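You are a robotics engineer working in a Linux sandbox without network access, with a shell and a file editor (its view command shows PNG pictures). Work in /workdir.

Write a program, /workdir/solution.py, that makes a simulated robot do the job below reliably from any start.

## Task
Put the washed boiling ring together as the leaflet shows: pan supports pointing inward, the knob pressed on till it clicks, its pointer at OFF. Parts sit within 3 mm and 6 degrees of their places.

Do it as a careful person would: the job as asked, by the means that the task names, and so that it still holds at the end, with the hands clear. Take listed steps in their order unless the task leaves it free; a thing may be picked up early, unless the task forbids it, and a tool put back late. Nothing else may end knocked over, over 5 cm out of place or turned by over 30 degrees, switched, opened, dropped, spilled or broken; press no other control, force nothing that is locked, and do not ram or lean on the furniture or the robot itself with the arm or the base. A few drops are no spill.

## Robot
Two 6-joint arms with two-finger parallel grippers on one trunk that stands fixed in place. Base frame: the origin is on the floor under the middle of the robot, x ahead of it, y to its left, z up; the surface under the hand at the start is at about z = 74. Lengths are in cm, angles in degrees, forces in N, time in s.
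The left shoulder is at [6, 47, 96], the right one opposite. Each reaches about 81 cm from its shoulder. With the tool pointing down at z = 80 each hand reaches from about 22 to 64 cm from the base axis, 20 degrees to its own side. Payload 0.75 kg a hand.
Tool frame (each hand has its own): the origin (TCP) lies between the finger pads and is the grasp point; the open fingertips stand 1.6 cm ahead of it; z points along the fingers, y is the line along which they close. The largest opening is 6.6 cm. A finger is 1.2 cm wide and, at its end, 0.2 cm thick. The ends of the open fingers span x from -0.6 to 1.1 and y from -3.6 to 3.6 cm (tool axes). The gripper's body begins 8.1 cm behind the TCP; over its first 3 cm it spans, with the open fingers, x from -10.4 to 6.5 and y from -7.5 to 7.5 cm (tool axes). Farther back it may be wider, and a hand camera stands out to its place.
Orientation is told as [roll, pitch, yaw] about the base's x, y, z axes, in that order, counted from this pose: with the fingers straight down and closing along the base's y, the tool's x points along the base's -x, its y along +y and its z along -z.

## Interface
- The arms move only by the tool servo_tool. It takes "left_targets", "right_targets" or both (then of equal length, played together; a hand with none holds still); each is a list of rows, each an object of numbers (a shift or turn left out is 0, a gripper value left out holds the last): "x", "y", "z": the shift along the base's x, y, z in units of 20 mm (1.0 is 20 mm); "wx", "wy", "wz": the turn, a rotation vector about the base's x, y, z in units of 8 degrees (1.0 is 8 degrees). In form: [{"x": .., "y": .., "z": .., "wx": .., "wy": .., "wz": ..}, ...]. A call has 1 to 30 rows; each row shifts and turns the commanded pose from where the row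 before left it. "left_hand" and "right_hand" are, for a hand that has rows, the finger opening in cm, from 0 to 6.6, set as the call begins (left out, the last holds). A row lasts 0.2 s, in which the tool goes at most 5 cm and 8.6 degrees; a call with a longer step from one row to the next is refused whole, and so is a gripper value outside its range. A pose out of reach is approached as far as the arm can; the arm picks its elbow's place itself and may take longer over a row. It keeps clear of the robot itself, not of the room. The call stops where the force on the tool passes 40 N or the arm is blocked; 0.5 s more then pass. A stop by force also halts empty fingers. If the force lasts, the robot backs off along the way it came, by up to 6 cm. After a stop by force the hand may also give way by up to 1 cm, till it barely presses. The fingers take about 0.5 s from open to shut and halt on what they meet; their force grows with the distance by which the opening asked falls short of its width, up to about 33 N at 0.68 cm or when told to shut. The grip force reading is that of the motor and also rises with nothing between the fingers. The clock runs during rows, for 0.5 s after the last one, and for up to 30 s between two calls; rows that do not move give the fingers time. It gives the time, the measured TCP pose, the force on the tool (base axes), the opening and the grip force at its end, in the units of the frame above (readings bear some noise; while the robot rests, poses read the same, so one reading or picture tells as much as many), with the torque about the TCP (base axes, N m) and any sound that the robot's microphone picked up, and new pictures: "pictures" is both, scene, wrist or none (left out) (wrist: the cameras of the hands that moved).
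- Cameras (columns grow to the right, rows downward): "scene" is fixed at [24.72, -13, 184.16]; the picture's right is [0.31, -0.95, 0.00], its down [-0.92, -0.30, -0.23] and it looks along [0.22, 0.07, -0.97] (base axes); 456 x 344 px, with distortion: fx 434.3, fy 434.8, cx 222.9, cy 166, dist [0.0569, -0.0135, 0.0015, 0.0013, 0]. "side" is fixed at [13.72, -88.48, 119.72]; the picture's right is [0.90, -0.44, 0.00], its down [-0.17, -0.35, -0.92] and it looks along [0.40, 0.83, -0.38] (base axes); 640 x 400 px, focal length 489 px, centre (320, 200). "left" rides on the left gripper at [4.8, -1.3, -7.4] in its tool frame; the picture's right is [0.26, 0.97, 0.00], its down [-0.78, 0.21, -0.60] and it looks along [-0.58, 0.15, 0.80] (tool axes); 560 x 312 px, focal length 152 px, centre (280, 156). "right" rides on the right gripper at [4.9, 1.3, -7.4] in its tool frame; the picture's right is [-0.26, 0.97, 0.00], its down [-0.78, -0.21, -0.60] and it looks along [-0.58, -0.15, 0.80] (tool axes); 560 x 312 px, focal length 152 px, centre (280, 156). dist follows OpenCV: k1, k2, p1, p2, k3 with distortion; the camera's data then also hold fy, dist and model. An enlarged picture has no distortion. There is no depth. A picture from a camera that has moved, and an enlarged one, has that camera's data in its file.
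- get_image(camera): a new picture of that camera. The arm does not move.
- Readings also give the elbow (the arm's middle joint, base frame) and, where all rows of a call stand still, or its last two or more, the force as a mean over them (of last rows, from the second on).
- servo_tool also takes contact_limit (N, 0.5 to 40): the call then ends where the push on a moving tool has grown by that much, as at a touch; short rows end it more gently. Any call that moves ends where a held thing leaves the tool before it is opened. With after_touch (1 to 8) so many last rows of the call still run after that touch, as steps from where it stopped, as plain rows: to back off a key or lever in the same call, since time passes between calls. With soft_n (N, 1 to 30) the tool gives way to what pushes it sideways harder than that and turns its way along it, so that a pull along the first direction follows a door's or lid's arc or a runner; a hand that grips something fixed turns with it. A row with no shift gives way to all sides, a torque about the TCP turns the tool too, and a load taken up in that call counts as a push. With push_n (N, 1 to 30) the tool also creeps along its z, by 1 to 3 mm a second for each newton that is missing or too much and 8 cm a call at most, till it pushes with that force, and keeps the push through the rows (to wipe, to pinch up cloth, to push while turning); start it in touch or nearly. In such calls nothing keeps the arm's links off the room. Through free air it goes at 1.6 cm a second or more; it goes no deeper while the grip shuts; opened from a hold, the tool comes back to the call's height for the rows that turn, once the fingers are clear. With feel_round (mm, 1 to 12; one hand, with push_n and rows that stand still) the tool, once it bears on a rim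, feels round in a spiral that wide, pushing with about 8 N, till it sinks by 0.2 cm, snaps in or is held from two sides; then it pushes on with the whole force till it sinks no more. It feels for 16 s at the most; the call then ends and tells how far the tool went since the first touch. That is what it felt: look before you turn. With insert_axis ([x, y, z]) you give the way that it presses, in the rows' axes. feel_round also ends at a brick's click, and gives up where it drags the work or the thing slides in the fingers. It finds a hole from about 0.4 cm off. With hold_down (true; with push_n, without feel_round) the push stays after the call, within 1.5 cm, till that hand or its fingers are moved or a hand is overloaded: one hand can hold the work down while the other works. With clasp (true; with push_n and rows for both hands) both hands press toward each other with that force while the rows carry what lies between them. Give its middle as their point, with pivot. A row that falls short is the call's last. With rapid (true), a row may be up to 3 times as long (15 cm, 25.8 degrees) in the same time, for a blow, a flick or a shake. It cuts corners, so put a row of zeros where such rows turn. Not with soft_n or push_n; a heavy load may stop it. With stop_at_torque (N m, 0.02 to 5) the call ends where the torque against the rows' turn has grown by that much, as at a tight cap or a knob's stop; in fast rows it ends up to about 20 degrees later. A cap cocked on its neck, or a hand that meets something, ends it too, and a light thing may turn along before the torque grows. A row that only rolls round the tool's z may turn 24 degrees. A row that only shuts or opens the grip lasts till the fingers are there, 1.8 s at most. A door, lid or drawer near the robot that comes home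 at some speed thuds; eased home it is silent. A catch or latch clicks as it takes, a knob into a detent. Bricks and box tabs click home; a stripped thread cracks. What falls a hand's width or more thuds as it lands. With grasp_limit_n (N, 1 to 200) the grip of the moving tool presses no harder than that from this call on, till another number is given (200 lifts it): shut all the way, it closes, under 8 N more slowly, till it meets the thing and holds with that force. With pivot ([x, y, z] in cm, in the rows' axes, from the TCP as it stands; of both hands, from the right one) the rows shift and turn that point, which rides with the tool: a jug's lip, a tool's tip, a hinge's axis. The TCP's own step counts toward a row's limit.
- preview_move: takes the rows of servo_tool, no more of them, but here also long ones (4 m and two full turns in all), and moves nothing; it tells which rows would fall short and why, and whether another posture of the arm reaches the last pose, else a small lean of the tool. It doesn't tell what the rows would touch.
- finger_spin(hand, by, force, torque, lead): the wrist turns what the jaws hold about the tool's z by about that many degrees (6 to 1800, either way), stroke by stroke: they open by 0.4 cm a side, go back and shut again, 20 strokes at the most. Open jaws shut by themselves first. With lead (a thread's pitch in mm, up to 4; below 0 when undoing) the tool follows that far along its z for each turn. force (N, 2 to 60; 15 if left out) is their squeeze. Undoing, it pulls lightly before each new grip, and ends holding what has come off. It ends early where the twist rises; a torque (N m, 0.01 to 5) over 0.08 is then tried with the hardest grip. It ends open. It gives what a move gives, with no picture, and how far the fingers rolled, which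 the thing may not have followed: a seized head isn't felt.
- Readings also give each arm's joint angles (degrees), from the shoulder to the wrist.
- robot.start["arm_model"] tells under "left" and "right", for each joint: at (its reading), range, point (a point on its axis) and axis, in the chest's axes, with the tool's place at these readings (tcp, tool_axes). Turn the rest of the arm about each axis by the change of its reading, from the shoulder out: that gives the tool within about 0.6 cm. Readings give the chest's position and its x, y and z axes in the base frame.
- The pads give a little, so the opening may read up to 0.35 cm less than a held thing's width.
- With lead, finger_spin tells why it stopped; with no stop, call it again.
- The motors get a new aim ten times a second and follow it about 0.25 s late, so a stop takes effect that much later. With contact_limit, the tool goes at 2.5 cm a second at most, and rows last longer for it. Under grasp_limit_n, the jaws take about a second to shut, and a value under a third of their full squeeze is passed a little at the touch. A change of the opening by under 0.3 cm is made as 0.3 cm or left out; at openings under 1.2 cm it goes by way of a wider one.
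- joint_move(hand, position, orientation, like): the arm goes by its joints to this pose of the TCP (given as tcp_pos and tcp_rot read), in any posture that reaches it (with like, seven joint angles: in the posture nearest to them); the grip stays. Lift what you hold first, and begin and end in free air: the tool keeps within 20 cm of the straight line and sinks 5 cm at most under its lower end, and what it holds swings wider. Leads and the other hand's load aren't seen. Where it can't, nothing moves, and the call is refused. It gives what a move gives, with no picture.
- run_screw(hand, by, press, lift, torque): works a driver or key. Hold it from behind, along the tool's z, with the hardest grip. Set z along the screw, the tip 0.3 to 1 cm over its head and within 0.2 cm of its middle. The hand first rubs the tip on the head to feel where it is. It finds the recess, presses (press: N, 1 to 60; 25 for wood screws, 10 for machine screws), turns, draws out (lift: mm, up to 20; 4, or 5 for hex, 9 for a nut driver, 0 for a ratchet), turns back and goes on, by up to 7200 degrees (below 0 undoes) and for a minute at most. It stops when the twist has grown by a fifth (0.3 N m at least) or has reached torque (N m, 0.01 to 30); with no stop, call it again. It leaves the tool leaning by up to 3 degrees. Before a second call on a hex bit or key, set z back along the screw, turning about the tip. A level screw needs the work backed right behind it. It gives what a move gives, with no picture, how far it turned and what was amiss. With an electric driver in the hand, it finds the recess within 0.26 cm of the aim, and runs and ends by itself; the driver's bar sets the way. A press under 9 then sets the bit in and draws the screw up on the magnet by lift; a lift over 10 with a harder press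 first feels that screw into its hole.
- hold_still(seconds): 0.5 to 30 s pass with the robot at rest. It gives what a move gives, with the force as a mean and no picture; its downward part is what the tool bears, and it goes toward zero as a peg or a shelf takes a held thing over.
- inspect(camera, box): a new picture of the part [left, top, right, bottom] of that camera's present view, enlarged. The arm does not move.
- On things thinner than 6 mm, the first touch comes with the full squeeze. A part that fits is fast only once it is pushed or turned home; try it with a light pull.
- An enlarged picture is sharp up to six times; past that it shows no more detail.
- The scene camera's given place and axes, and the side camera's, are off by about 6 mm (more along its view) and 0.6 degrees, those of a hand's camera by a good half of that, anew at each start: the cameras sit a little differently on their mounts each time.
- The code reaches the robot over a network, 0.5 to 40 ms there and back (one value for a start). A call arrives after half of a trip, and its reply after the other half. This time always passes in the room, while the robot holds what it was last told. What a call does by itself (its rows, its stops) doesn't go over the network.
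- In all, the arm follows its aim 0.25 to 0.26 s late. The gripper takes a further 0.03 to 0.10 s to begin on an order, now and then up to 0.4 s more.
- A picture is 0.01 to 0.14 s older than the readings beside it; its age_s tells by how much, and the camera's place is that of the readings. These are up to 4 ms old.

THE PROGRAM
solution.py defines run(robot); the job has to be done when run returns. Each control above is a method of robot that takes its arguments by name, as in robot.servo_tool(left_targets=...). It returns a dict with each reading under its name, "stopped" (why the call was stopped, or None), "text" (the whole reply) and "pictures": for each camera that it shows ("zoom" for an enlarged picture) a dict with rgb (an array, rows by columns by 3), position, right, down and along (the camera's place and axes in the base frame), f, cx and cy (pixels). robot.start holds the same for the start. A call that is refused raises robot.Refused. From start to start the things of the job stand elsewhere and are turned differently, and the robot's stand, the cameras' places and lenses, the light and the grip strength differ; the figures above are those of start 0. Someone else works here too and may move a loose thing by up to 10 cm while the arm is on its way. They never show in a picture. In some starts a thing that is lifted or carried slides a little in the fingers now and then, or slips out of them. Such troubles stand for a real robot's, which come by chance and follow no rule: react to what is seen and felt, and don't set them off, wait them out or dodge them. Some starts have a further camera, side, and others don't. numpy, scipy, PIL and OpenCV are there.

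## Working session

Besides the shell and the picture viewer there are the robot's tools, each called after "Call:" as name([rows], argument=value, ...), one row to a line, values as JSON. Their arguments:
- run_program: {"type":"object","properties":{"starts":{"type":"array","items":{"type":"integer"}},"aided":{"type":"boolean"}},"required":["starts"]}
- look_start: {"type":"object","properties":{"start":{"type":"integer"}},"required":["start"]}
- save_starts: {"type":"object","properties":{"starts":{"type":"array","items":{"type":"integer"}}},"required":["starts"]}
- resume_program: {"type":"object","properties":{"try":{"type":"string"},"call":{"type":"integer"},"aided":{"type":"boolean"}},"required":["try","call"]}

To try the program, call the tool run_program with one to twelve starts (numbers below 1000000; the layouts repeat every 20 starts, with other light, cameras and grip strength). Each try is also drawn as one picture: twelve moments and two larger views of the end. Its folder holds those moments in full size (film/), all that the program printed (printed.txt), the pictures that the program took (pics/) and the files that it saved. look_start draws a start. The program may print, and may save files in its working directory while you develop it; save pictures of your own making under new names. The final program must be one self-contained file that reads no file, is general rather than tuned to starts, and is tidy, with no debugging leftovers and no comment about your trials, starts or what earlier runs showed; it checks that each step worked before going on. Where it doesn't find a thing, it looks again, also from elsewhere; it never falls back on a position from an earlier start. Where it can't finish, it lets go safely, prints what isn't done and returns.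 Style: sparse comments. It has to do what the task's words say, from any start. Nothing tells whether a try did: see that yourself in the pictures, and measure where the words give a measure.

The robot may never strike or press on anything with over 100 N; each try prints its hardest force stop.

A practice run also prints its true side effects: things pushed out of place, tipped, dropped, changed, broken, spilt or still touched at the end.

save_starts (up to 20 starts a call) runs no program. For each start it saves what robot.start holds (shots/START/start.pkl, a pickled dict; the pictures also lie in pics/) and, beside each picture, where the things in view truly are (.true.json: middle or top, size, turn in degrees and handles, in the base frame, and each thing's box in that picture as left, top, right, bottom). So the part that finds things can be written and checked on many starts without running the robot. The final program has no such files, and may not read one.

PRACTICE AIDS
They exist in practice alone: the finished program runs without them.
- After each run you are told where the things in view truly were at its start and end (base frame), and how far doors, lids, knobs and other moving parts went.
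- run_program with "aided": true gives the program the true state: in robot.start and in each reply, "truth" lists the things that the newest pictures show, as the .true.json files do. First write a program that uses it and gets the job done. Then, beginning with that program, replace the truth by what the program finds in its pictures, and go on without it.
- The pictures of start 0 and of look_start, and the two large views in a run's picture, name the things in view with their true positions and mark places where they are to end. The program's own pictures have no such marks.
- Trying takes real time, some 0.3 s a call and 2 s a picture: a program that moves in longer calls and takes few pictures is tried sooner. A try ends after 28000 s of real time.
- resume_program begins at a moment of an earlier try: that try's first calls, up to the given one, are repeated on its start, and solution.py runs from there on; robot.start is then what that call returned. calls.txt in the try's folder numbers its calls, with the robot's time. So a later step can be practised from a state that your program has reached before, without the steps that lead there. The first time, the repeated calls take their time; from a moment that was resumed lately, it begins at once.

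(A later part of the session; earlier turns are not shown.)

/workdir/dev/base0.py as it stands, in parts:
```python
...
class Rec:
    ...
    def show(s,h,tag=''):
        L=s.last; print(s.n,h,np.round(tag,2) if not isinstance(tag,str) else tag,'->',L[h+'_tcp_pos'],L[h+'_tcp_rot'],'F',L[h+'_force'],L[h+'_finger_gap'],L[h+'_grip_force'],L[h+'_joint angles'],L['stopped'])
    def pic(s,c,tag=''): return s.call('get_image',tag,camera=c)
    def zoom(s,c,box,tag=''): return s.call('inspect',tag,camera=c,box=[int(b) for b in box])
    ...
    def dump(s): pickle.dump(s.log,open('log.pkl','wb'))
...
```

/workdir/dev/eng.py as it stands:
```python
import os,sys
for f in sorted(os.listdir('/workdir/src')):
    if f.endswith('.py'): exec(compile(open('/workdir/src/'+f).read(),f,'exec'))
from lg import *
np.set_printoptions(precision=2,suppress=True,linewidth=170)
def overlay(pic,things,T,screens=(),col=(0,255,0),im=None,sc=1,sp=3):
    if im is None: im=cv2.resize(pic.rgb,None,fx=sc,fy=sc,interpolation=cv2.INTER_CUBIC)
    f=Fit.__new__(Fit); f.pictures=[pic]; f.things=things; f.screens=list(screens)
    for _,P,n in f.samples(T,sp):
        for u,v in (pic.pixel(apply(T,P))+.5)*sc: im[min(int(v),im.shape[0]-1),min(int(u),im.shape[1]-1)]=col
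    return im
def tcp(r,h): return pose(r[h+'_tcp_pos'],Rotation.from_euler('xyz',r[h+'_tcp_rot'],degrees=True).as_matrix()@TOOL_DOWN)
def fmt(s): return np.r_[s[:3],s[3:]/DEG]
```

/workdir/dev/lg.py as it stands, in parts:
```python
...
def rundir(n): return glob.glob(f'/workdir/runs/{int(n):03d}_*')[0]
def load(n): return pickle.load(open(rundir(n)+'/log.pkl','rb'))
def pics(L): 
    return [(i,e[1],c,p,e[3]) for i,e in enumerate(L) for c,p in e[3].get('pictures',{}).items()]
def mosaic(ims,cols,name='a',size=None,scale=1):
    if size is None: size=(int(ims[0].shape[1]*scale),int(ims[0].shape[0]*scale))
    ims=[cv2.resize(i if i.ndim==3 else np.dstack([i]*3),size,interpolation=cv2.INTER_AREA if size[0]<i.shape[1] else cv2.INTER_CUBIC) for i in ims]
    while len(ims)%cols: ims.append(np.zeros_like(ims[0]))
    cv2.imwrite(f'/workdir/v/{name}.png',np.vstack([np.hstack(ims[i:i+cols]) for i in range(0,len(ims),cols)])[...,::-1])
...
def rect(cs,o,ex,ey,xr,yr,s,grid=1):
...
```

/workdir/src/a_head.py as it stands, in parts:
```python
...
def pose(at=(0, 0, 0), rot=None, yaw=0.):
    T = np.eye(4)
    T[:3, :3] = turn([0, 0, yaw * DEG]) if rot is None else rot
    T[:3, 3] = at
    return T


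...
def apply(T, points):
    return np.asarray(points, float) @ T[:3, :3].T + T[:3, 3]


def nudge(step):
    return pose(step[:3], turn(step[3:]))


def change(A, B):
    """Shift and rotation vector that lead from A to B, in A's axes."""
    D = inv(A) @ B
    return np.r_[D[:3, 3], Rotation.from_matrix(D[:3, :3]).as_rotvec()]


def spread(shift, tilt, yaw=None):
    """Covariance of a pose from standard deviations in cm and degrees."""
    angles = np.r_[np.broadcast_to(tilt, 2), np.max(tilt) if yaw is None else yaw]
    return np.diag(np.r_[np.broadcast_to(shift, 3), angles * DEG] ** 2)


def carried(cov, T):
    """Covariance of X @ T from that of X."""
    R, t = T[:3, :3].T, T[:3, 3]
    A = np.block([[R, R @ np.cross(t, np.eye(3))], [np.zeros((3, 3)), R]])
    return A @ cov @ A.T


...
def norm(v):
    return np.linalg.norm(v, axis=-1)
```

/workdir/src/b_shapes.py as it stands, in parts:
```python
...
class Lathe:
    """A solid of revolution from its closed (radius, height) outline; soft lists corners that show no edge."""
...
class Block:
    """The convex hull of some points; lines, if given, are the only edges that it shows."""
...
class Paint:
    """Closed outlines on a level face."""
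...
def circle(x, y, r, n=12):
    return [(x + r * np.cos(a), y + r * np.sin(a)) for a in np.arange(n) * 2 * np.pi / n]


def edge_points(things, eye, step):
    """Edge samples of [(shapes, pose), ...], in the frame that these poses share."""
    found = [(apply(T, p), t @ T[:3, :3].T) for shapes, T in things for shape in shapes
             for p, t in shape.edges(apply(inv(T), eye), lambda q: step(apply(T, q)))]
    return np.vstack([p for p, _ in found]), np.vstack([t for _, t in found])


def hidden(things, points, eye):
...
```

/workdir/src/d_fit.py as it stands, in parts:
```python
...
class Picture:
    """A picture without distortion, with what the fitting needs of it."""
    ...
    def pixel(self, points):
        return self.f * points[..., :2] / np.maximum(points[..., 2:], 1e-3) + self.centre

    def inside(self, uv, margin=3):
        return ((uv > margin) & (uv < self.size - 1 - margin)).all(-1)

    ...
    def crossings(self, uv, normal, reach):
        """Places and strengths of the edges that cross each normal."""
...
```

View /workdir/v/a.png

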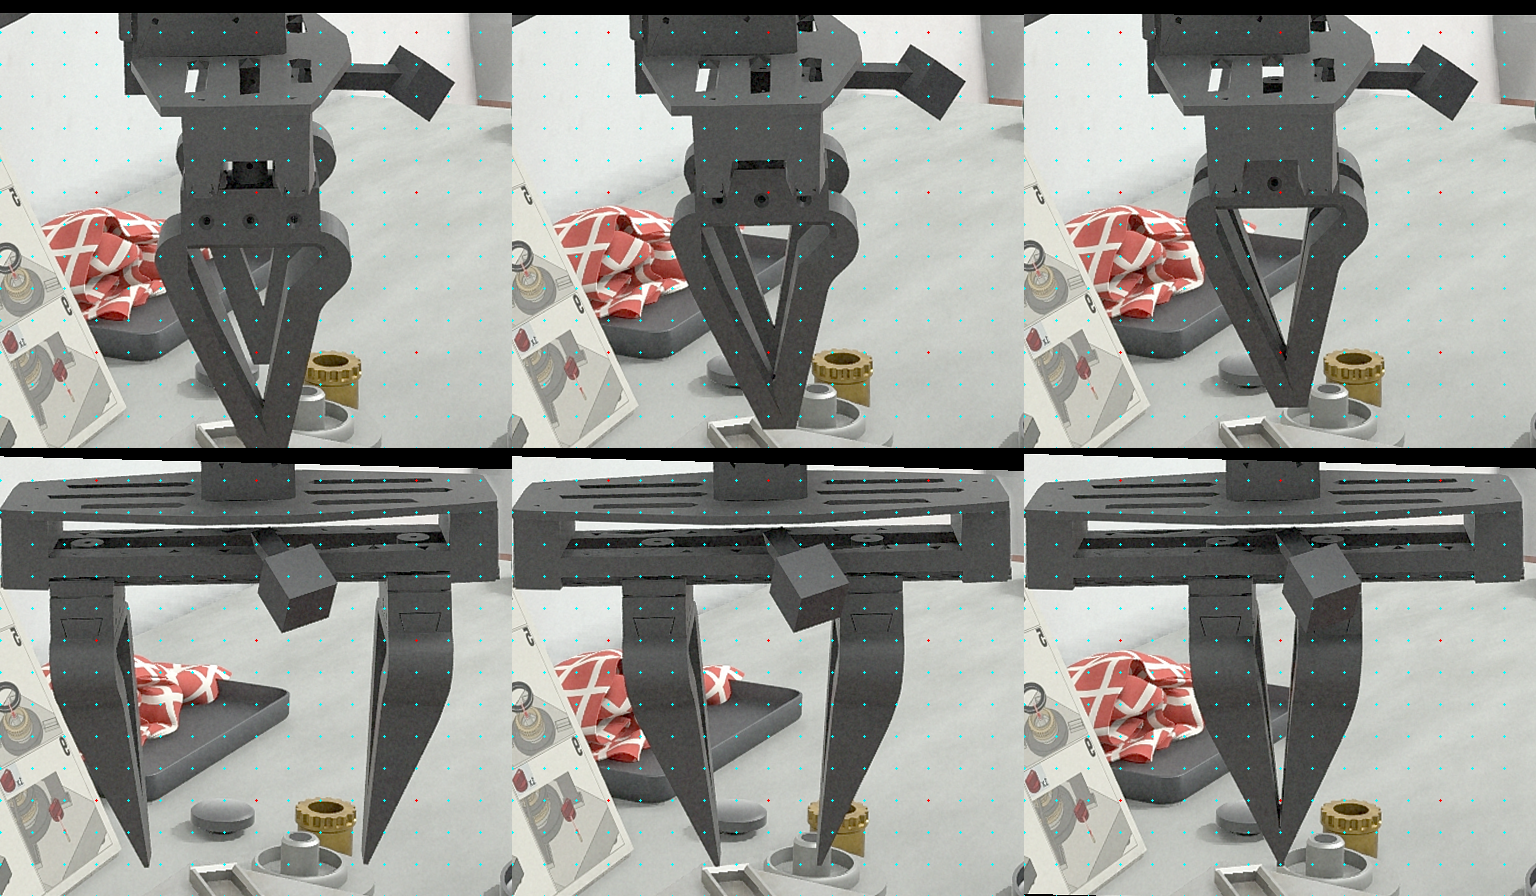

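```bash
cd /workdir/dev; cat > ba.py <<'EOF'
from eng import *
class V:
    """pictures of one camera pose; T = group pose in camera; build(p)->(things,screens)"""
    def __init__(s,pictures,T,build,cov): s.pics=sorted(pictures,key=lambda p:-p.f); s.T=T; s.T0=T.copy(); s.build=build; s.info=np.linalg.inv(cov)
def bundle(views,p,free,widths=(3,2,1.5,1.2,1,1),sd=.15,sp=4,verbose=True):
    p=dict(p); p0=dict(p); n=len(free)
    for w in widths:
        S=np.eye(n)/sd**2; g=-np.array([p[k]-p0[k] for k in free])/sd**2; back=[]; tot=[]
        for v in views:
            T=v.T; eye=inv(T)[:3,3]; f=v.pics[0].f
            things,screens=v.build(p); step=lambda q:sp*norm(q-eye)/f
            P,Tg=edge_points(things,eye,step)
            D=[]
            for k in free:
                for e in (1e-5,-1e-5,1e-7,-1e-7):
                    Q=edge_points(v.build(dict(p,**{k:p[k]+e}))[0],eye,step)[0]
                    if Q.shape==P.shape and abs(Q-P).max()<30*abs(e): D.append((Q-P)/e); break
                else: D.append(0*P)
            D=np.stack(D,-1) if n else np.zeros(P.shape+(0,))
            X=apply(T,P); free_=(X[:,2]>2)&np.any([q.inside(q.pixel(X)) for q in v.pics],0)
            free_[free_]=~hidden(things,P[free_],eye); free_[free_]=~hidden(screens,X[free_],np.zeros(3))
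            rows=[]
            for q in v.pics:
                uv=q.pixel(X); t=(q.pixel(X+.01*Tg@T[:3,:3].T)-uv)*norm(X)[:,None]*100/q.f
                m=free_&q.inside(uv)&(norm(t)>.25); free_&=~q.inside(uv)
                if not m.any(): continue
                nn=t[m,::-1]*[-1,1]/norm(t[m])[:,None]; x=X[m]
                sl=np.c_[nn,-(nn*x[:,:2]).sum(1)/x[:,2]]*q.f/x[:,2:]@T[:3,:3]
                pl,pw=q.crossings(uv[m],nn,int(3*w+1))
                K=pw*np.exp(-.5*(pl/w)**2); ms=K.sum(1); tg=(K*pl).sum(1)/(ms+1e-9)
                rows.append((np.c_[sl,np.cross(P[m],sl)],np.einsum('ni,nik->nk',sl,D[m]),tg,ms**2/(ms**2+.1)*q.f/f,K.max(1)))
            if not rows: back.append(None); continue
            A,B,r,W,km=(np.concatenate(a) for a in zip(*rows)); r=r*1.3
            tot.append(np.mean(km>.2))
            H=A.T@(W[:,None]*A)+v.info; C=A.T@(W[:,None]*B); a=A.T@(W*r)-v.info@change(v.T0,T); Hi=np.linalg.inv(H)
            S+=B.T@(W[:,None]*B)-C.T@Hi@C; g+=B.T@(W*r)-C.T@Hi@a; back.append((Hi,a,C))
        d=np.linalg.solve(S,g) if n else np.zeros(0)
        for k,x in zip(free,d): p[k]+=x
        for v,b in zip(views,back):
            if b: v.T=v.T@nudge(b[0]@(b[1]-b[2]@d))
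    if verbose:
        print('match',np.round(tot,2))
        if n: print(' '.join(f'{k}={p[k]:.3f}({s*1000:.0f})' for k,s in zip(free,np.sqrt(np.diag(np.linalg.inv(S))))))
    return p
def groups(n,hand,tags=None):
    """zoom pictures grouped by stop"""
    out=[]; L=load(n); cur=None
    for i,(name,tag,k,r) in enumerate(L):
        if name in('inspect','get_image'):
            if k['camera']==hand and (tags is None or tag in tags):
                if cur is None: cur=[[],r,i]; out.append(cur)
                cur[0].append(Picture(list(r['pictures'].values())[0]))
        else: cur=None
    return out
EOF
cat > fing.py <<'EOF'
from ba import *
p=dict(x1=1.0,x0=0.0,t=.2,xa=2.25,ya=.45,yo=2.3,xb=-1.9,yb=.45,y0=0.)
def fingers(p,gap):
    out=[]
    for s in (1,-1):
        q=lambda x,y,z:(x,s*(y+gap/2+p['y0']),z)
        A,B,C,D,E,F=q(p['x1'],0,1.6),q(p['x1'],p['t'],1.6),q(p['x0'],0,1.6),q(p['xa'],p['ya'],-3),q(p['xa'],p['yo'],-3),q(p['xb'],p['yb'],-3)
        out.append(Block([A,B,C,D,E,F,q(p['x0'],p['t'],1.6),q(p['xb'],p['yo'],-3)],[(A,B),(A,C),(B,E),(C,F),(A,D)]))
        out.append(Block([q(x,y,z) for x,z in((2.2,-2.7),(2.85,-3.7),(2.9,-4.6),(2.2,-6),(-2.8,-6),(-2.8,-4.4),(-1.8,-2.7)) for y in (.6,2.6)],[]))
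    return [(out,np.eye(4))]
MOUNT={}
for h,s in(('left',-1),('right',1)):
    a=np.array([-.577,-.153*s,.803]); r=np.array([-.257*s,.966,0]); a/=norm(a); r-=a*(a@r); r/=norm(r)
    MOUNT[h]=pose([4.85,1.29*s,-7.43],np.column_stack([r,np.cross(a,r),a]))
if __name__=='__main__':
    vs=[]
    for n,h in((5,'left'),(6,'right')):
        for ps,r,i in groups(n,h,['f']):
            g=r[h+'_finger_gap']; v=V([q for q in ps if q.f>200],inv(MOUNT[h]),lambda p,g=g:(fingers(p,g),[]),spread(.5,.35)); v.h=h; v.g=g; vs.append(v)
    for h in('left','right'):
        v=[v for v in vs if v.h==h][0]
        f=Fit(v.pics,fingers(p,v.g),v.T,carried(spread(.45,.35),v.T)); print(h,fmt(change(MOUNT[h],inv(f.pose))),f.match)
        for u in vs:
            if u.h==h: u.T=f.pose.copy()
    p=bundle(vs,p,['x0','t','xa','ya','yo','xb','yb','y0'],widths=(8,8,6,6,4,4,3,3,2,2,1.5,1,1),sd=.3)
    for v in vs: print(v.h,v.g,inv(v.T)[:3,3]-MOUNT[v.h][:3,3],fmt(change(MOUNT[v.h],inv(v.T))))
    mosaic([overlay(q,fingers(p,v.g),v.T) for v in (vs[0],vs[5]) for q in v.pics],2,'a')
EOF
python3 fing.py
```

```text
left [-0.39 -0.27  1.04  0.64  0.17  0.05] 0.5263157894736842
right [-0.2  -0.17  0.44  1.67 -0.16 -0.01] 0.5363636363636364
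match [1.   1.   1.   0.99 0.93 1.   1.   1.   0.99 0.96]
x0=-0.104(12) t=0.012(8) xa=1.978(21) ya=1.992(44) yo=1.982(44) xb=-1.572(30) yb=0.393(11) y0=0.147(12)
left 6.6 [-0.12 -0.32  0.59] [-0.34 -0.32  0.5  -0.44 -0.09  0.38]
left 5.02 [-0.08 -0.35  0.41] [-0.36 -0.26  0.32 -0.31 -0.03  0.28]
left 3.0 [ 0.01 -0.42  0.07] [-0.41 -0.13 -0.01 -0.05  0.18  0.01]
left 1.49 [ 0.29 -0.56 -0.77] [-0.46  0.12 -0.87  0.29  0.29 -0.36]
left 0.0 [-0.17 -0.31  0.78] [-0.35 -0.4   0.67 -0.11  0.06  0.13]
right 6.57 [ 0.36 -0.12  0.18] [-0.21 -0.36 -0.05  0.01 -0.14  0.29]
right 4.95 [ 0.39 -0.1   0.08] [-0.2  -0.33 -0.14  0.06 -0.18  0.39]
right 2.97 [ 0.54 -0.05 -0.34] [-0.18 -0.21 -0.58  0.23 -0.27  0.56]
right 1.45 [ 0.87 -0.   -1.11] [-0.22 -0.02 -1.39  0.36 -0.11  0.65]
right 0.0 [ 0.36 -0.18  0.34] [-0.27 -0.45  0.09  0.27  0.19  0.26]
```

View /workdir/v/a.png

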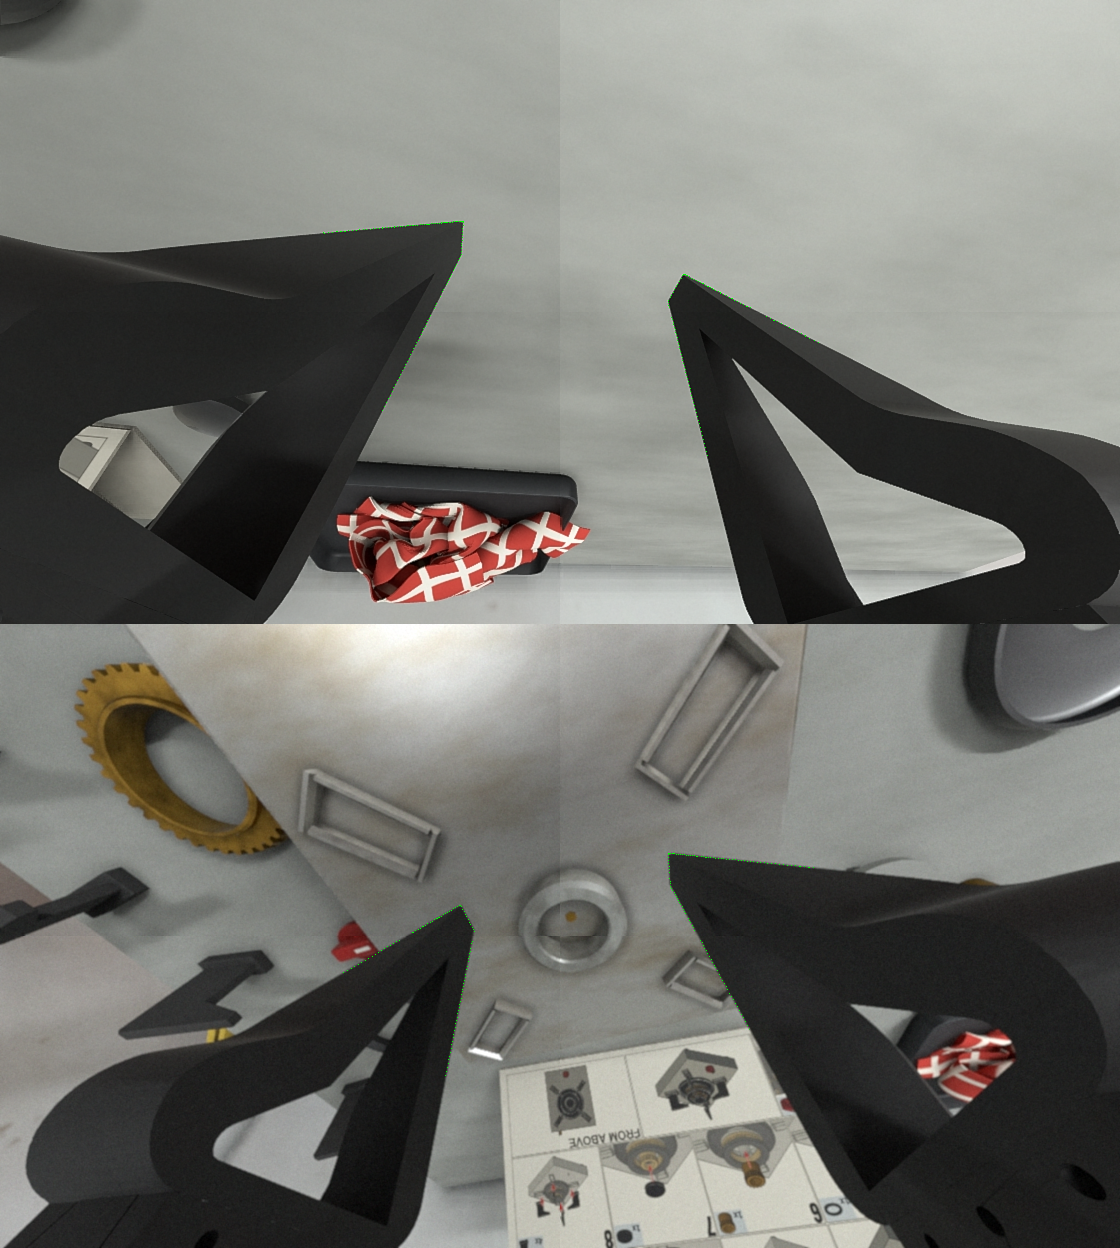

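```bash
cd /workdir/dev; sed -i 's/,(A,D)\]))/]))/' fing.py; cat > fing2.py <<'EOF'
from fing import *
p.update(t=.15,xa=2,ya=.45,yo=2.,xb=-1.57,yb=.4,x0=-.1,y0=0.02)
K='xyzabc'
vs=[]
def fb(p,g,h): return [(fingers(p,g)[0][0],inv(MOUNT[h]@nudge(np.array([p[h[0]+k]*(1 if k in 'xyz' else .04) for k in K]))))],[]
for n,h in((5,'left'),(6,'right')):
    G=groups(n,h,['f']); ps,r,i=G[0]
    f=Fit([q for q in ps if q.f>200],fingers(p,6.6),inv(MOUNT[h]),carried(spread(.45,.35),inv(MOUNT[h])))
    d=change(MOUNT[h],inv(f.pose))
    for j,k in enumerate(K): p[h[0]+k]=d[j] if j<3 else 0.
    for ps,r,i in G[:4]:
        g=r[h+'_finger_gap']; vs.append(V([q for q in ps if q.f>200],np.eye(4),lambda p,g=g,h=h:fb(p,g,h),spread(.001,.001)))
p=bundle(vs,p,['x0','t','xa','yo','xb','yb','y0']+[a+k for a in 'lr' for k in K],widths=(8,8,6,6,4,4,3,3,2,2,1.5,1,1),sd=.2)
D=[]
for s in range(20):
    d=pickle.load(open(f'/workdir/shots/{s}/start.pkl','rb'))
    for h in('left','right'):
        f=Fit([Picture(d['pictures'][h])],fingers(p,6.6),inv(MOUNT[h]),carried(spread(.45,.35),inv(MOUNT[h])))
        D.append(np.r_[fmt(change(MOUNT[h],inv(f.pose))),inv(f.pose)[:3,3]-MOUNT[h][:3,3],f.match])
D=np.array(D); print(D[::2]); print(D[1::2][:5]);print(D.mean(0),D.std(0)); print(D[::2].mean(0),D[1::2].mean(0))
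EOF
python3 fing2.py
```

```text
match [1.   1.   1.   1.   1.   1.   1.   0.97]
x0=0.010(11) t=0.174(15) xa=1.930(28) yo=2.230(31) xb=-1.627(35) yb=0.460(9) y0=0.006(4) lx=-0.331(18) ly=-0.392(46) lz=0.812(20) la=-0.108(126) lb=0.032(48) lc=0.255(25) rx=-0.225(19) ry=-0.451(49) rz=0.323(20) ra=0.073(127) rb=-0.043(49) rc=0.063(25)
[[-0.32 -0.4   0.86 -0.14 -0.04  0.48 -0.27 -0.26  0.93  0.97]
 [-0.19 -0.47  0.26 -0.14  0.02 -0.58  0.17 -0.24  0.49  0.98]
 [-0.28 -0.   -0.14 -0.06 -0.02 -0.2   0.01 -0.29 -0.11  1.  ]
 [-0.03 -0.07  0.96 -0.31 -0.03 -0.09 -0.51  0.1   0.82  0.98]
 [ 0.06 -0.27 -0.54  0.06  0.13 -0.03  0.54 -0.08 -0.27  0.99]
 [-0.01 -0.37  0.24 -0.21 -0.02  0.    0.14 -0.05  0.41  1.  ]
 [-0.06 -0.36 -0.04  0.01  0.11 -0.14  0.29 -0.14  0.18  1.  ]
 [-0.26 -0.47  0.02 -0.08  0.02  0.1   0.28 -0.35  0.29  1.  ]
 [ 0.22 -0.06  0.24 -0.08  0.13 -0.12 -0.04  0.24  0.23  1.  ]
 [ 0.16  0.09  0.45 -0.24  0.18  0.17 -0.29  0.24  0.31  1.  ]
 [-0.06 -0.08  0.26 -0.05  0.05 -0.18 -0.1  -0.03  0.26  0.99]
 [-0.08 -0.28 -0.15 -0.01  0.13 -0.05  0.28 -0.16  0.05  1.  ]
 [-0.1  -0.27 -0.06 -0.05  0.1   0.04  0.22 -0.16  0.11  1.  ]
 [ 0.43 -0.2  -0.15 -0.05  0.14 -0.03  0.35  0.35 -0.01  0.99]
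 [-0.27 -0.37  0.11 -0.08  0.   -0.03  0.16 -0.32  0.31  1.  ]
 [-0.12 -0.17  0.07 -0.06  0.09 -0.09  0.06 -0.14  0.15  1.  ]
 [ 0.26 -0.34  0.19 -0.08  0.13  0.06  0.22  0.21  0.35  1.  ]
 [-0.09  0.01 -0.07 -0.13  0.    0.04  0.01 -0.09 -0.06  1.  ]
 [ 0.21 -0.03  0.2   0.04  0.06 -0.51 -0.04  0.23  0.18  1.  ]
 [-0.12 -0.52  0.01 -0.09  0.07  0.22  0.36 -0.22  0.32  1.  ]]
[[-0.23 -0.49  0.38  0.07 -0.06  0.15  0.22 -0.18  0.6   0.96]
 [-0.18 -0.3   0.8  -0.19 -0.1   0.09 -0.19 -0.23  0.82  0.98]
 [-0.18 -0.17 -0.02 -0.01 -0.08  0.17  0.19 -0.14  0.08  0.97]
 [ 0.16  0.27 -0.4  -0.14  0.02 -0.01 -0.02  0.16 -0.48  0.87]
 [ 0.05 -0.09  0.14 -0.04  0.01 -0.25 -0.02  0.05  0.17  1.  ]]
[-0.07 -0.19  0.13 -0.08  0.   -0.04  0.08 -0.07  0.21  0.98] [0.21 0.21 0.4  0.09 0.09 0.19 0.27 0.22 0.35 0.03]
[-0.03 -0.23  0.14 -0.09  0.06 -0.05  0.09 -0.06  0.25  0.99] [-0.1  -0.14  0.12 -0.07 -0.06 -0.03  0.07 -0.09  0.18  0.97]
```

```bash
cd /workdir/dev; cat > body.py <<'EOF'
from ba import *
import json
from fing import MOUNT
TIP=pose([.42,0,1.42])
def fingers(gap):
    out=[]
    for s in (1,-1):
        def q(x,y,z): return (x,s*(y+gap/2),z)
        a,b,c,e,f=q(.5,0,0),q(.5,.17,0),q(-.5,0,0),q(1.43,2.23,-4.6),q(-2.13,.46,-4.6)
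        out.append(Block([a,b,c,e,f,q(1.43,.46,-4.6),q(-.5,.17,0),q(-2.13,2.23,-4.6)],[(a,b),(a,c),(b,e),(c,f)]))
        out.append(Block([q(x,y,z) for x,z in((1.4,-4.2),(2.3,-5.2),(2.4,-6.2),(1.7,-8),(-3.5,-8),(-3.3,-6),(-2,-4.2)) for y in (.45,2.65)],[]))
    return out
pb=dict(x0=-18.9,x1=12.9,y=12.9,zt=-.08,ro=3.2,ho=1.85,r1=2.85,H=2.2,r2=2.4,ri=2.1,hi=1.9,R=11.9,a=2.75,b=1.12,t=.33,ta=.33,Hs=1.1,hs=.75,sx=-15.8,sr=.3,sh=1.6,dy=2.2,dx=-15.8,dr=.24,jz=.1,jr=.36)
def body(p):
    g=type('o',(),p)
    def loop(xs,ys,z): c=[(xs[0],ys[0],z),(xs[1],ys[0],z),(xs[1],ys[1],z),(xs[0],ys[1],z)]; return list(zip(c,c[1:]+c[:1]))
    out=[Block(box((g.x0,g.x1),(-g.y,g.y),(-5.8,g.zt)),loop((g.x0,g.x1),(-g.y,g.y),g.zt)),
      Lathe([(g.ro,0),(g.ro,g.ho),(g.r1,g.H),(g.r2,g.H),(g.ri,g.hi),(g.ri,0)],soft=(0,5)),
      Lathe([(0,0),(g.sr,0),(g.sr,g.sh-.15),(g.sr-.1,g.sh),(0,g.sh)],(g.sx,0,0)),
      Paint([circle(g.dx,g.dy,g.dr)],0),Paint([circle(0,0,g.jr)],g.jz)]
    for ang in (45,135,-135,-45):
        T=pose(yaw=ang)@pose([g.R,0,0])
        for k in (0,1):
            for s in (1,-1):
                n,l,t=((g.a,g.b,g.ta),(g.b,g.a,g.t))[k]
                q=lambda d,e,z:apply(T,[(s*d,e,z),(e,s*d,z)][k])
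                sec=[(n,0,l),(n,g.hs,l),(n+t,g.Hs,l+t),(n+t,0,l+t)]
                L=[(q(d,-e,z),q(d,e,z)) for d,z,e in sec]
                out.append(Block(np.reshape(L,(-1,3)),L))
    return out
def jpic(n,i):
    f=glob.glob(rundir(n)+f'/pics/{i:03d}_*.json')[0]; d=json.load(open(f)); d['rgb']=cv2.imread(f[:-4]+'png')[...,::-1]; return Picture(d)
def handeye(pic,h):
    T=inv(MOUNT[h])@TIP
    return Fit(pic,[(fingers(6.6),np.eye(4))],T,carried(spread([.25,.25,.45],.3),T)).pose
B0=pose([48.8,-9.03,80.8],yaw=1)
if __name__=='__main__':
    import time
    E=handeye([q for q in groups(6,'right',['f'])[0][0] if q.f>200],'right')
    vs=[]
    for n in (4,5,6):
        for ps,r,i in groups(n,'right')[:1 if n==6 else 9]:
            scr=[(fingers(r['right_finger_gap']),E)]; ps=[q for q in ps if q.f>200]
            T=inv(ps[0].camera)@B0; t=time.time()
            f=Fit(ps,[(body(pb),np.eye(4))],T,carried(spread(1.,3),T),scr)
            print(n,i,round(time.time()-t,2),f.match,f.count,fmt(change(inv(T),inv(f.pose))))
            v=V(ps,f.pose,lambda p,scr=scr:([(body(p),np.eye(4))],scr),spread(3,5)); v.r=r; vs.append(v)
    for ps in ([q for q in groups(4,'scene',['body'])[0][0]],[jpic(3,i) for i in (11,12,13,14,15)]+[jpic(2,3)]):
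        T=inv(ps[0].camera)@B0; f=Fit(ps[-2:] if len(ps)==5 else ps[-1:],[(body(pb),np.eye(4))],T,carried(spread(.8,.7),T)); print(f.match,fmt(change(inv(T),inv(f.pose))))
        vs.append(V(ps,f.pose,lambda p:([(body(p),np.eye(4))],[]),spread(2,1)))
    p=bundle(vs,pb,[k for k in pb if k not in('zt','y')],widths=(4,3,3,2,2,1.5,1.5,1.2,1.2,1,1))
    for v in vs[:-2]:
        A=tcp(v.r,'right')@TIP; Bt=B0@inv(v.T)@E; print(A[:3,3],Bt[:3,3]-A[:3,3],Rotation.from_matrix(Bt[:3,:3]@A[:3,:3].T).as_rotvec()/DEG)
    pickle.dump((p,[v.T for v in vs]),open('body.pkl','wb'))
    I=[(vs[-1],1),(vs[-1],2),(vs[-2],1),(vs[7],0),(vs[9],0),(vs[10],0)]
    mosaic([overlay(v.pics[k],v.build(p)[0],v.T,v.build(p)[1],sc=2,sp=2) for v,k in I],2,'a',size=(900,560))
EOF
time python3 body.py
```

```text
4 22 0.32 0.7075098814229249 759 [-0.34  1.73  1.29  3.15  3.09  1.13]
4 28 0.33 0.6591166477916195 883 [0.14 1.69 1.4  3.03 2.12 1.53]
4 34 0.32 0.6034063260340633 822 [0.26 1.52 1.1  3.09 1.62 2.11]
4 40 0.31 0.6459854014598541 822 [-2.29 -0.08  0.65 -2.38  2.34  1.35]
4 47 0.33 0.690734055354994 831 [ 1.82 -0.17 -0.01  3.25 -1.91 -1.54]
5 4 0.42 0.6860730593607306 876 [0.34 1.56 1.27 3.03 1.28 2.26]
5 11 0.42 0.6390465380249716 881 [0.52 1.48 1.05 3.04 0.82 2.1 ]
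5 18 0.38 0.6244075829383886 844 [0.22 1.48 1.24 2.75 1.54 2.13]
5 25 0.4 0.5971769815418024 921 [-1.06  1.19  1.17  0.35  1.87  3.05]
5 32 0.33 0.7200557103064067 718 [ 1.47  1.02  0.67  4.44 -0.5   0.96]
5 39 0.39 0.662090007627765 1311 [0.21 1.59 1.36 2.79 1.82 1.99]
6 18 0.32 0.7148554336989033 1003 [0.02 1.65 1.23 3.04 2.38 1.94]
0.8562211981566821 [ 0.73 -2.81  0.24 -0.09 -0.86  0.64]
0.7640573318632855 [ 0.78 -1.23  0.9  -0.31  0.38 -0.1 ]
match [0.82 0.76 0.78 0.76 0.78 0.85 0.86 0.82 0.72 0.84 0.74 0.79 0.9  0.81]
x0=-18.678(4) x1=12.895(6) ro=3.170(2) ho=1.805(4) r1=2.878(2) H=2.130(3) r2=2.177(2) ri=2.107(3) hi=1.953(4) R=11.754(3) a=2.792(2) b=1.133(1) t=0.251(2) ta=0.081(3) Hs=0.918(2) hs=0.628(3) sx=-15.611(5) sr=0.288(2) sh=1.571(7) dy=2.283(6) dx=-15.593(7) dr=0.232(4) jz=0.193(17) jr=0.353(6)
[45.48 -9.37 96.56] [ 1.82 -0.06  0.07] [4.03 1.64 1.51]
[45.65 -9.3  88.86] [ 1.97  0.22 -0.04] [3.34 1.78 0.41]
[35.48 -9.31 85.62] [1.92 0.38 0.02] [ 3.15  2.24 -0.57]
[45.5  -9.65 88.44] [ 1.79  0.32 -0.08] [3.63 1.48 0.43]
[45.86 -8.96 88.31] [ 1.75  0.08 -0.08] [3.36 1.27 0.5 ]
[32.68 -9.08 84.51] [1.92 0.45 0.07] [ 3.02  2.21 -0.66]
[29.48 -9.28 82.82] [1.91 0.49 0.09] [ 2.73  2.32 -1.03]
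[ 37.31 -17.23  83.4 ] [ 1.96  0.46 -0.03] [ 2.67  1.76 -1.04]
[ 37.41 -19.36  83.46] [ 1.82  0.58 -0.08] [ 3.02  1.39 -1.11]
[ 37.5  -15.19  84.2 ] [ 1.87  0.33 -0.04] [ 3.23  1.58 -0.74]
[43.23 -9.26 85.45] [1.94 0.28 0.  ] [3.67 1.6  0.01]
[41.4  -8.89 88.9 ] [1.93 0.31 0.01] [ 3.3   1.91 -0.02]
real	0m22.460s
user	0m23.916s
sys	0m0.947s
```

View /workdir/v/a.png

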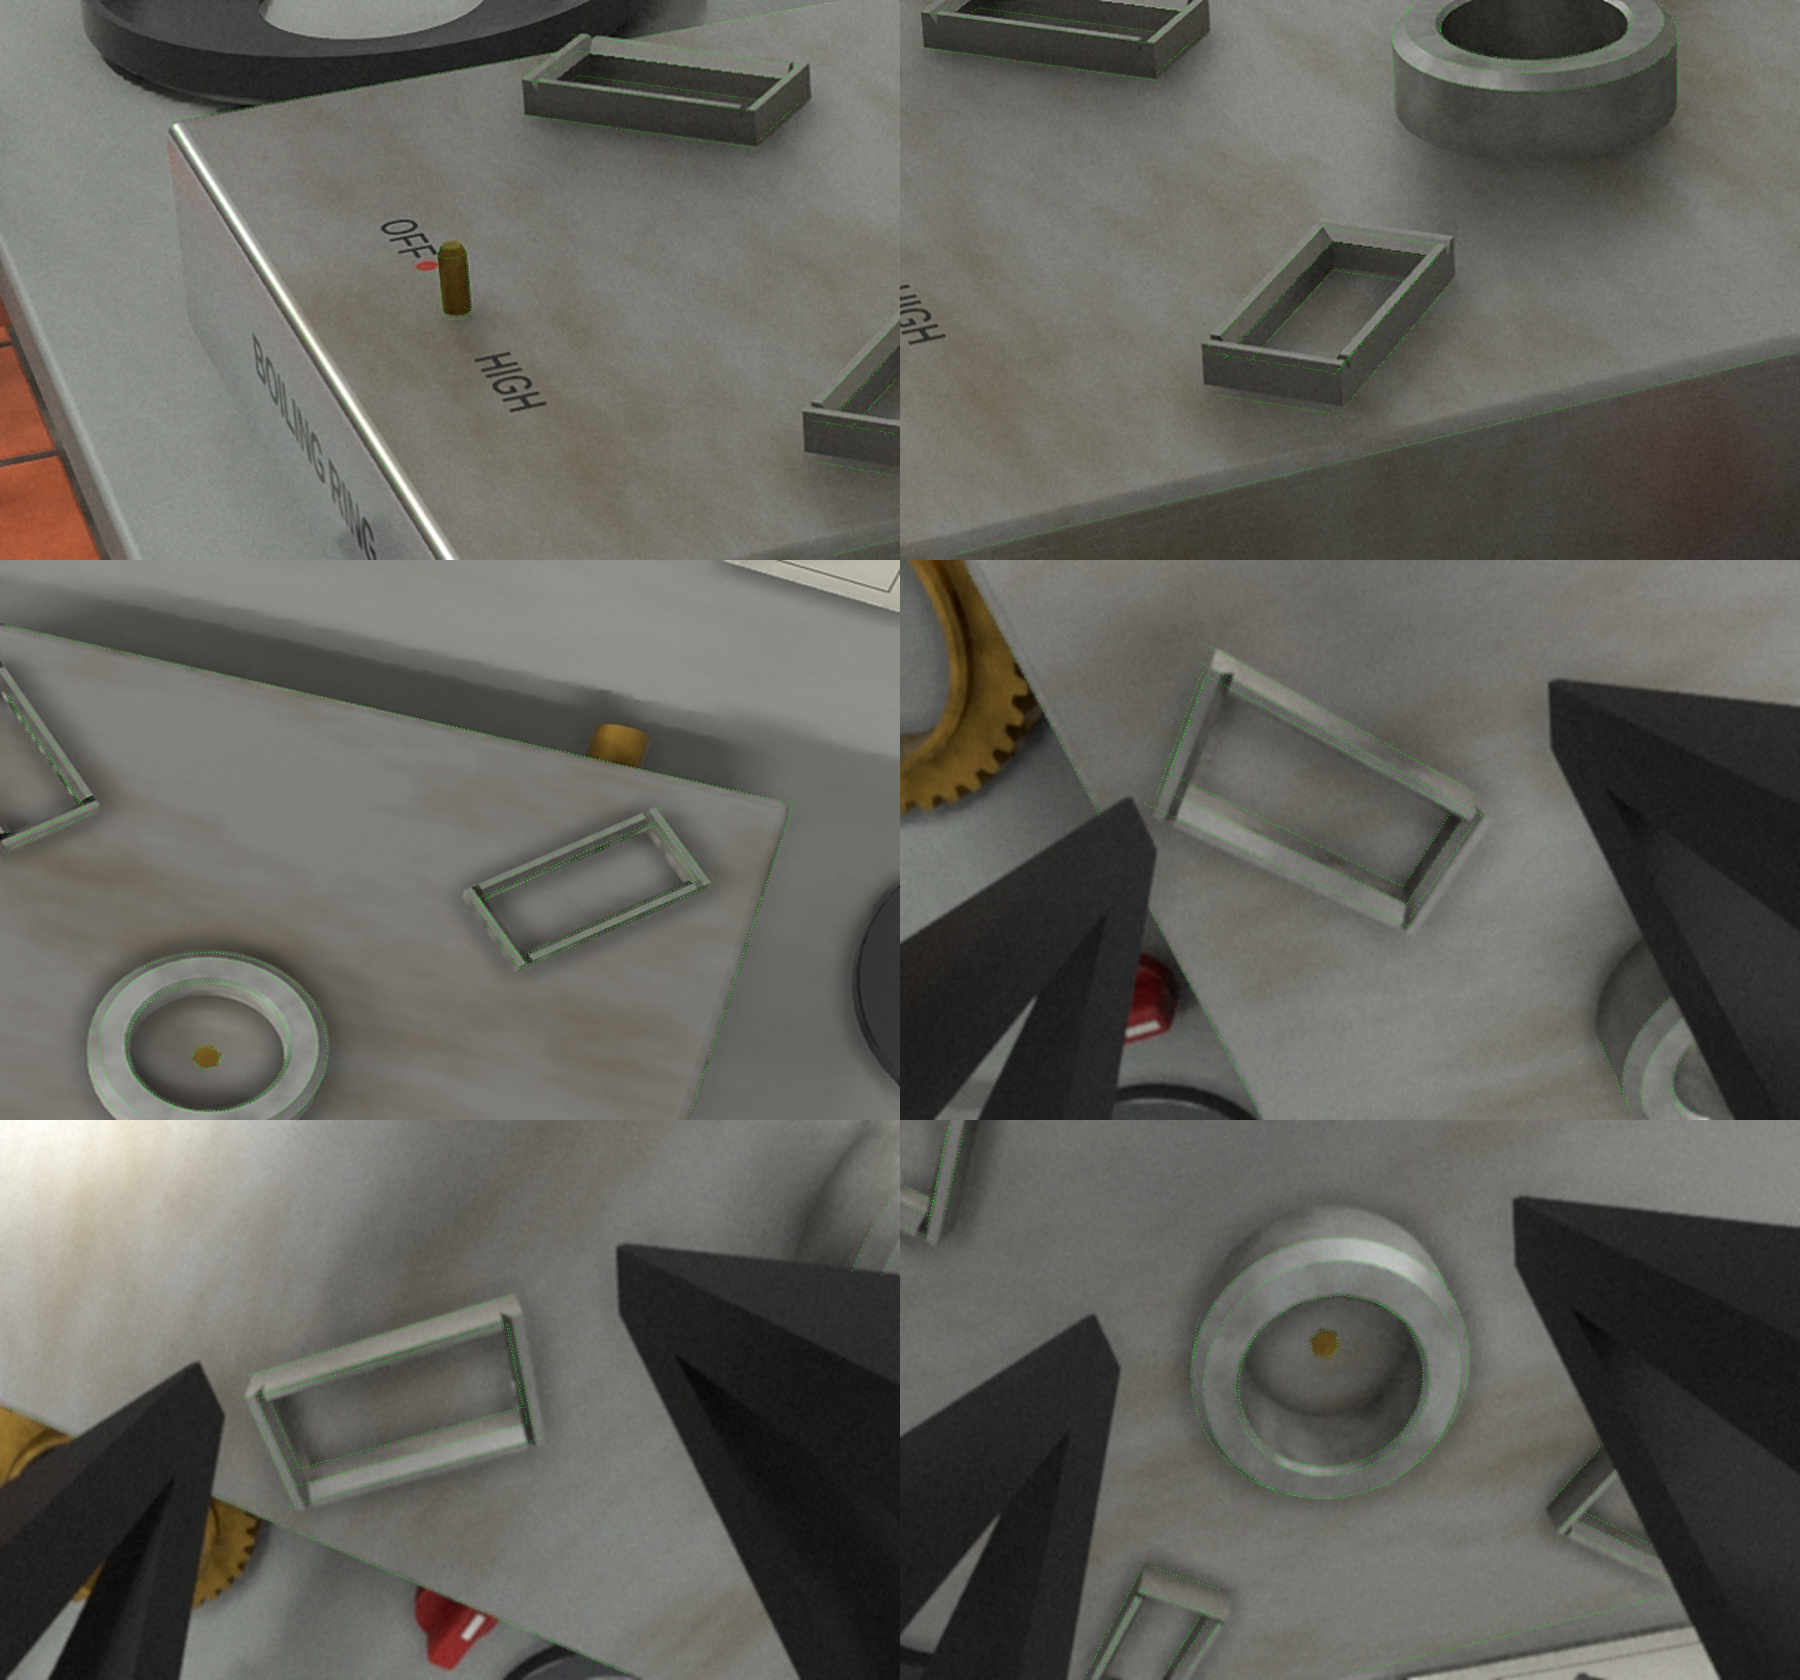

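```bash
cd /workdir/dev; python3 -c "
from body import *
a=jpic(3,13).rgb[145:300,195:415]; b=jpic(3,12).rgb[10:115,355:595]
G=groups(4,'scene',['body'])[0][0]
c=G[3].rgb[95:250,145:300]
e=lambda z:np.clip((z.astype(float)-z.min())*255/(np.percentile(z,99.9)-z.min()),0,255).astype(np.uint8)
up=lambda z,k:cv2.resize(e(z),None,fx=k,fy=k,interpolation=cv2.INTER_CUBIC)
cv2.imwrite('/workdir/v/a.png',np.hstack([up(a,4),up(c,4)])[...,::-1])
"
```

```text
(no output)
```

View /workdir/v/a.png

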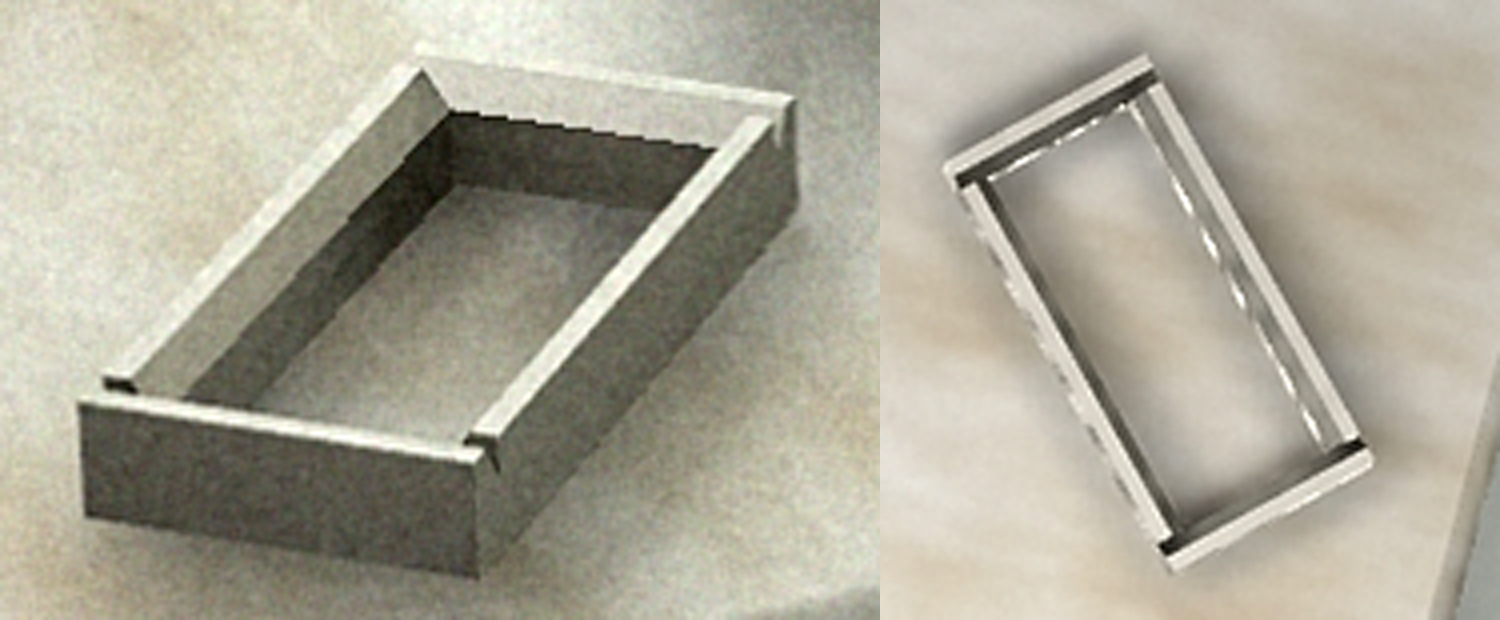

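```bash
cd /workdir/dev; python3 - <<'EOF'
s=open('body.py').read()
s=s.replace("pb=dict(x0=-18.9,x1=12.9,y=12.9,zt=-.08,ro=3.2,ho=1.85,r1=2.85,H=2.2,r2=2.4,ri=2.1,hi=1.9,R=11.9,a=2.75,b=1.12,t=.33,ta=.33,Hs=1.1,hs=.75,sx=-15.8,sr=.3,sh=1.6,dy=2.2,dx=-15.8,dr=.24,jz=.1,jr=.36)",
"pb=dict(x0=-18.85,x1=13,y=13,zt=-.1,ro=3.2,ho=1.82,r1=2.9,H=2.18,r2=2.35,ri=2.1,hi=1.9,R=11.85,a=2.65,b=1.1,t=.4,c=.2,Hs=1.,hs=.6,sx=-15.75,sr=.3,sh=1.6,dy=2.3,dx=-15.75,dr=.24,jz=.2,jr=.36)")
s=s.replace("n,l,t=((g.a,g.b,g.ta),(g.b,g.a,g.t))[k]","n,l,t=((g.a,g.b,g.t),(g.b,g.a,g.t))[k]")
s=s.replace("sec=[(n,0,l),(n,g.hs,l),(n+t,g.Hs,l+t),(n+t,0,l+t)]","sec=[(n,0,l),(n,g.hs,l),(n+g.c,g.Hs,l+g.c),(n+t,g.Hs,l+t),(n+t,0,l+t)]")
s=s.replace("B0=pose([48.8,","B0=pose([46.8,").replace("not in('zt','y')","not in('zt','R')").replace("widths=(4,3,3,2,2,1.5,1.5,1.2,1.2,1,1)","widths=(1.5,1.5,1.2,1.2,1,1,1,.8,.8,.8)")
s=s.replace("print(n,i,round","0 and print(n,i,round")
s=s[:s.index("    I=[(vs[-1]")]+'''    v=vs[-2]; W=inv(v.T); ims=[]
    for v in (vs[-2],vs[5]):
        W=inv(v.T); cs=[dict(position=W[:3,3],right=W[:3,0],down=W[:3,1],along=W[:3,2],f=q.f,cx=q.centre[0]+.5,cy=q.centre[1]+.5,rgb=q.rgb) for q in v.pics[::-1]]
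        ims.append(rect(cs,[-15.75,0,0],[0,-1,0],[1,0,0],(-6,6),(-1,1),100))
    mosaic(ims,1,'a')
'''
open('body.py','w').write(s)
EOF
python3 body.py
```

```text
0.8715083798882681 [ 0.06 -1.12 -1.11 -0.16 -0.85  0.64]
0.7944814462416746 [-0.73 -0.52  0.11 -0.09  0.23 -0.  ]
match [0.74 0.74 0.73 0.76 0.8  0.84 0.82 0.81 0.77 0.88 0.75 0.74 0.91 0.73]
x0=-18.962(4) x1=13.034(6) y=13.033(3) ro=3.229(2) ho=1.734(4) r1=2.931(2) H=2.057(3) r2=2.222(2) ri=2.148(3) hi=1.872(5) a=2.649(2) b=1.098(1) t=0.393(2) c=0.175(2) Hs=0.929(2) hs=0.586(3) sx=-15.843(5) sr=0.292(2) sh=1.495(8) dy=2.314(6) dx=-15.844(7) dr=0.231(4) jz=0.068(18) jr=0.361(6)
[45.48 -9.37 96.56] [-0.15  0.04  0.3 ] [3.66 2.12 0.96]
[45.65 -9.3  88.86] [-0.14  0.25  0.12] [3.19 1.96 0.26]
[35.48 -9.31 85.62] [-0.34  0.39  0.13] [ 3.1   2.19 -0.57]
[45.5  -9.65 88.44] [-0.24  0.24  0.12] [3.39 1.57 0.24]
[45.86 -8.96 88.31] [-0.24  0.18  0.13] [3.38 1.39 0.22]
[32.68 -9.08 84.51] [-0.36  0.47  0.17] [ 2.99  2.19 -0.67]
[29.48 -9.28 82.82] [-0.4   0.51  0.14] [ 2.7   2.24 -1.04]
[ 37.31 -17.23  83.4 ] [-0.3   0.31 -0.  ] [ 3.13  1.53 -0.88]
[ 37.41 -19.36  83.46] [-0.33  0.35  0.06] [ 2.95  1.56 -0.86]
[ 37.5  -15.19  84.2 ] [-0.33  0.33  0.06] [ 3.16  1.65 -0.85]
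[43.23 -9.26 85.45] [-0.21  0.32  0.16] [ 3.28  1.81 -0.08]
[41.4  -8.89 88.9 ] [-0.23  0.32  0.15] [ 3.24  1.86 -0.02]
```

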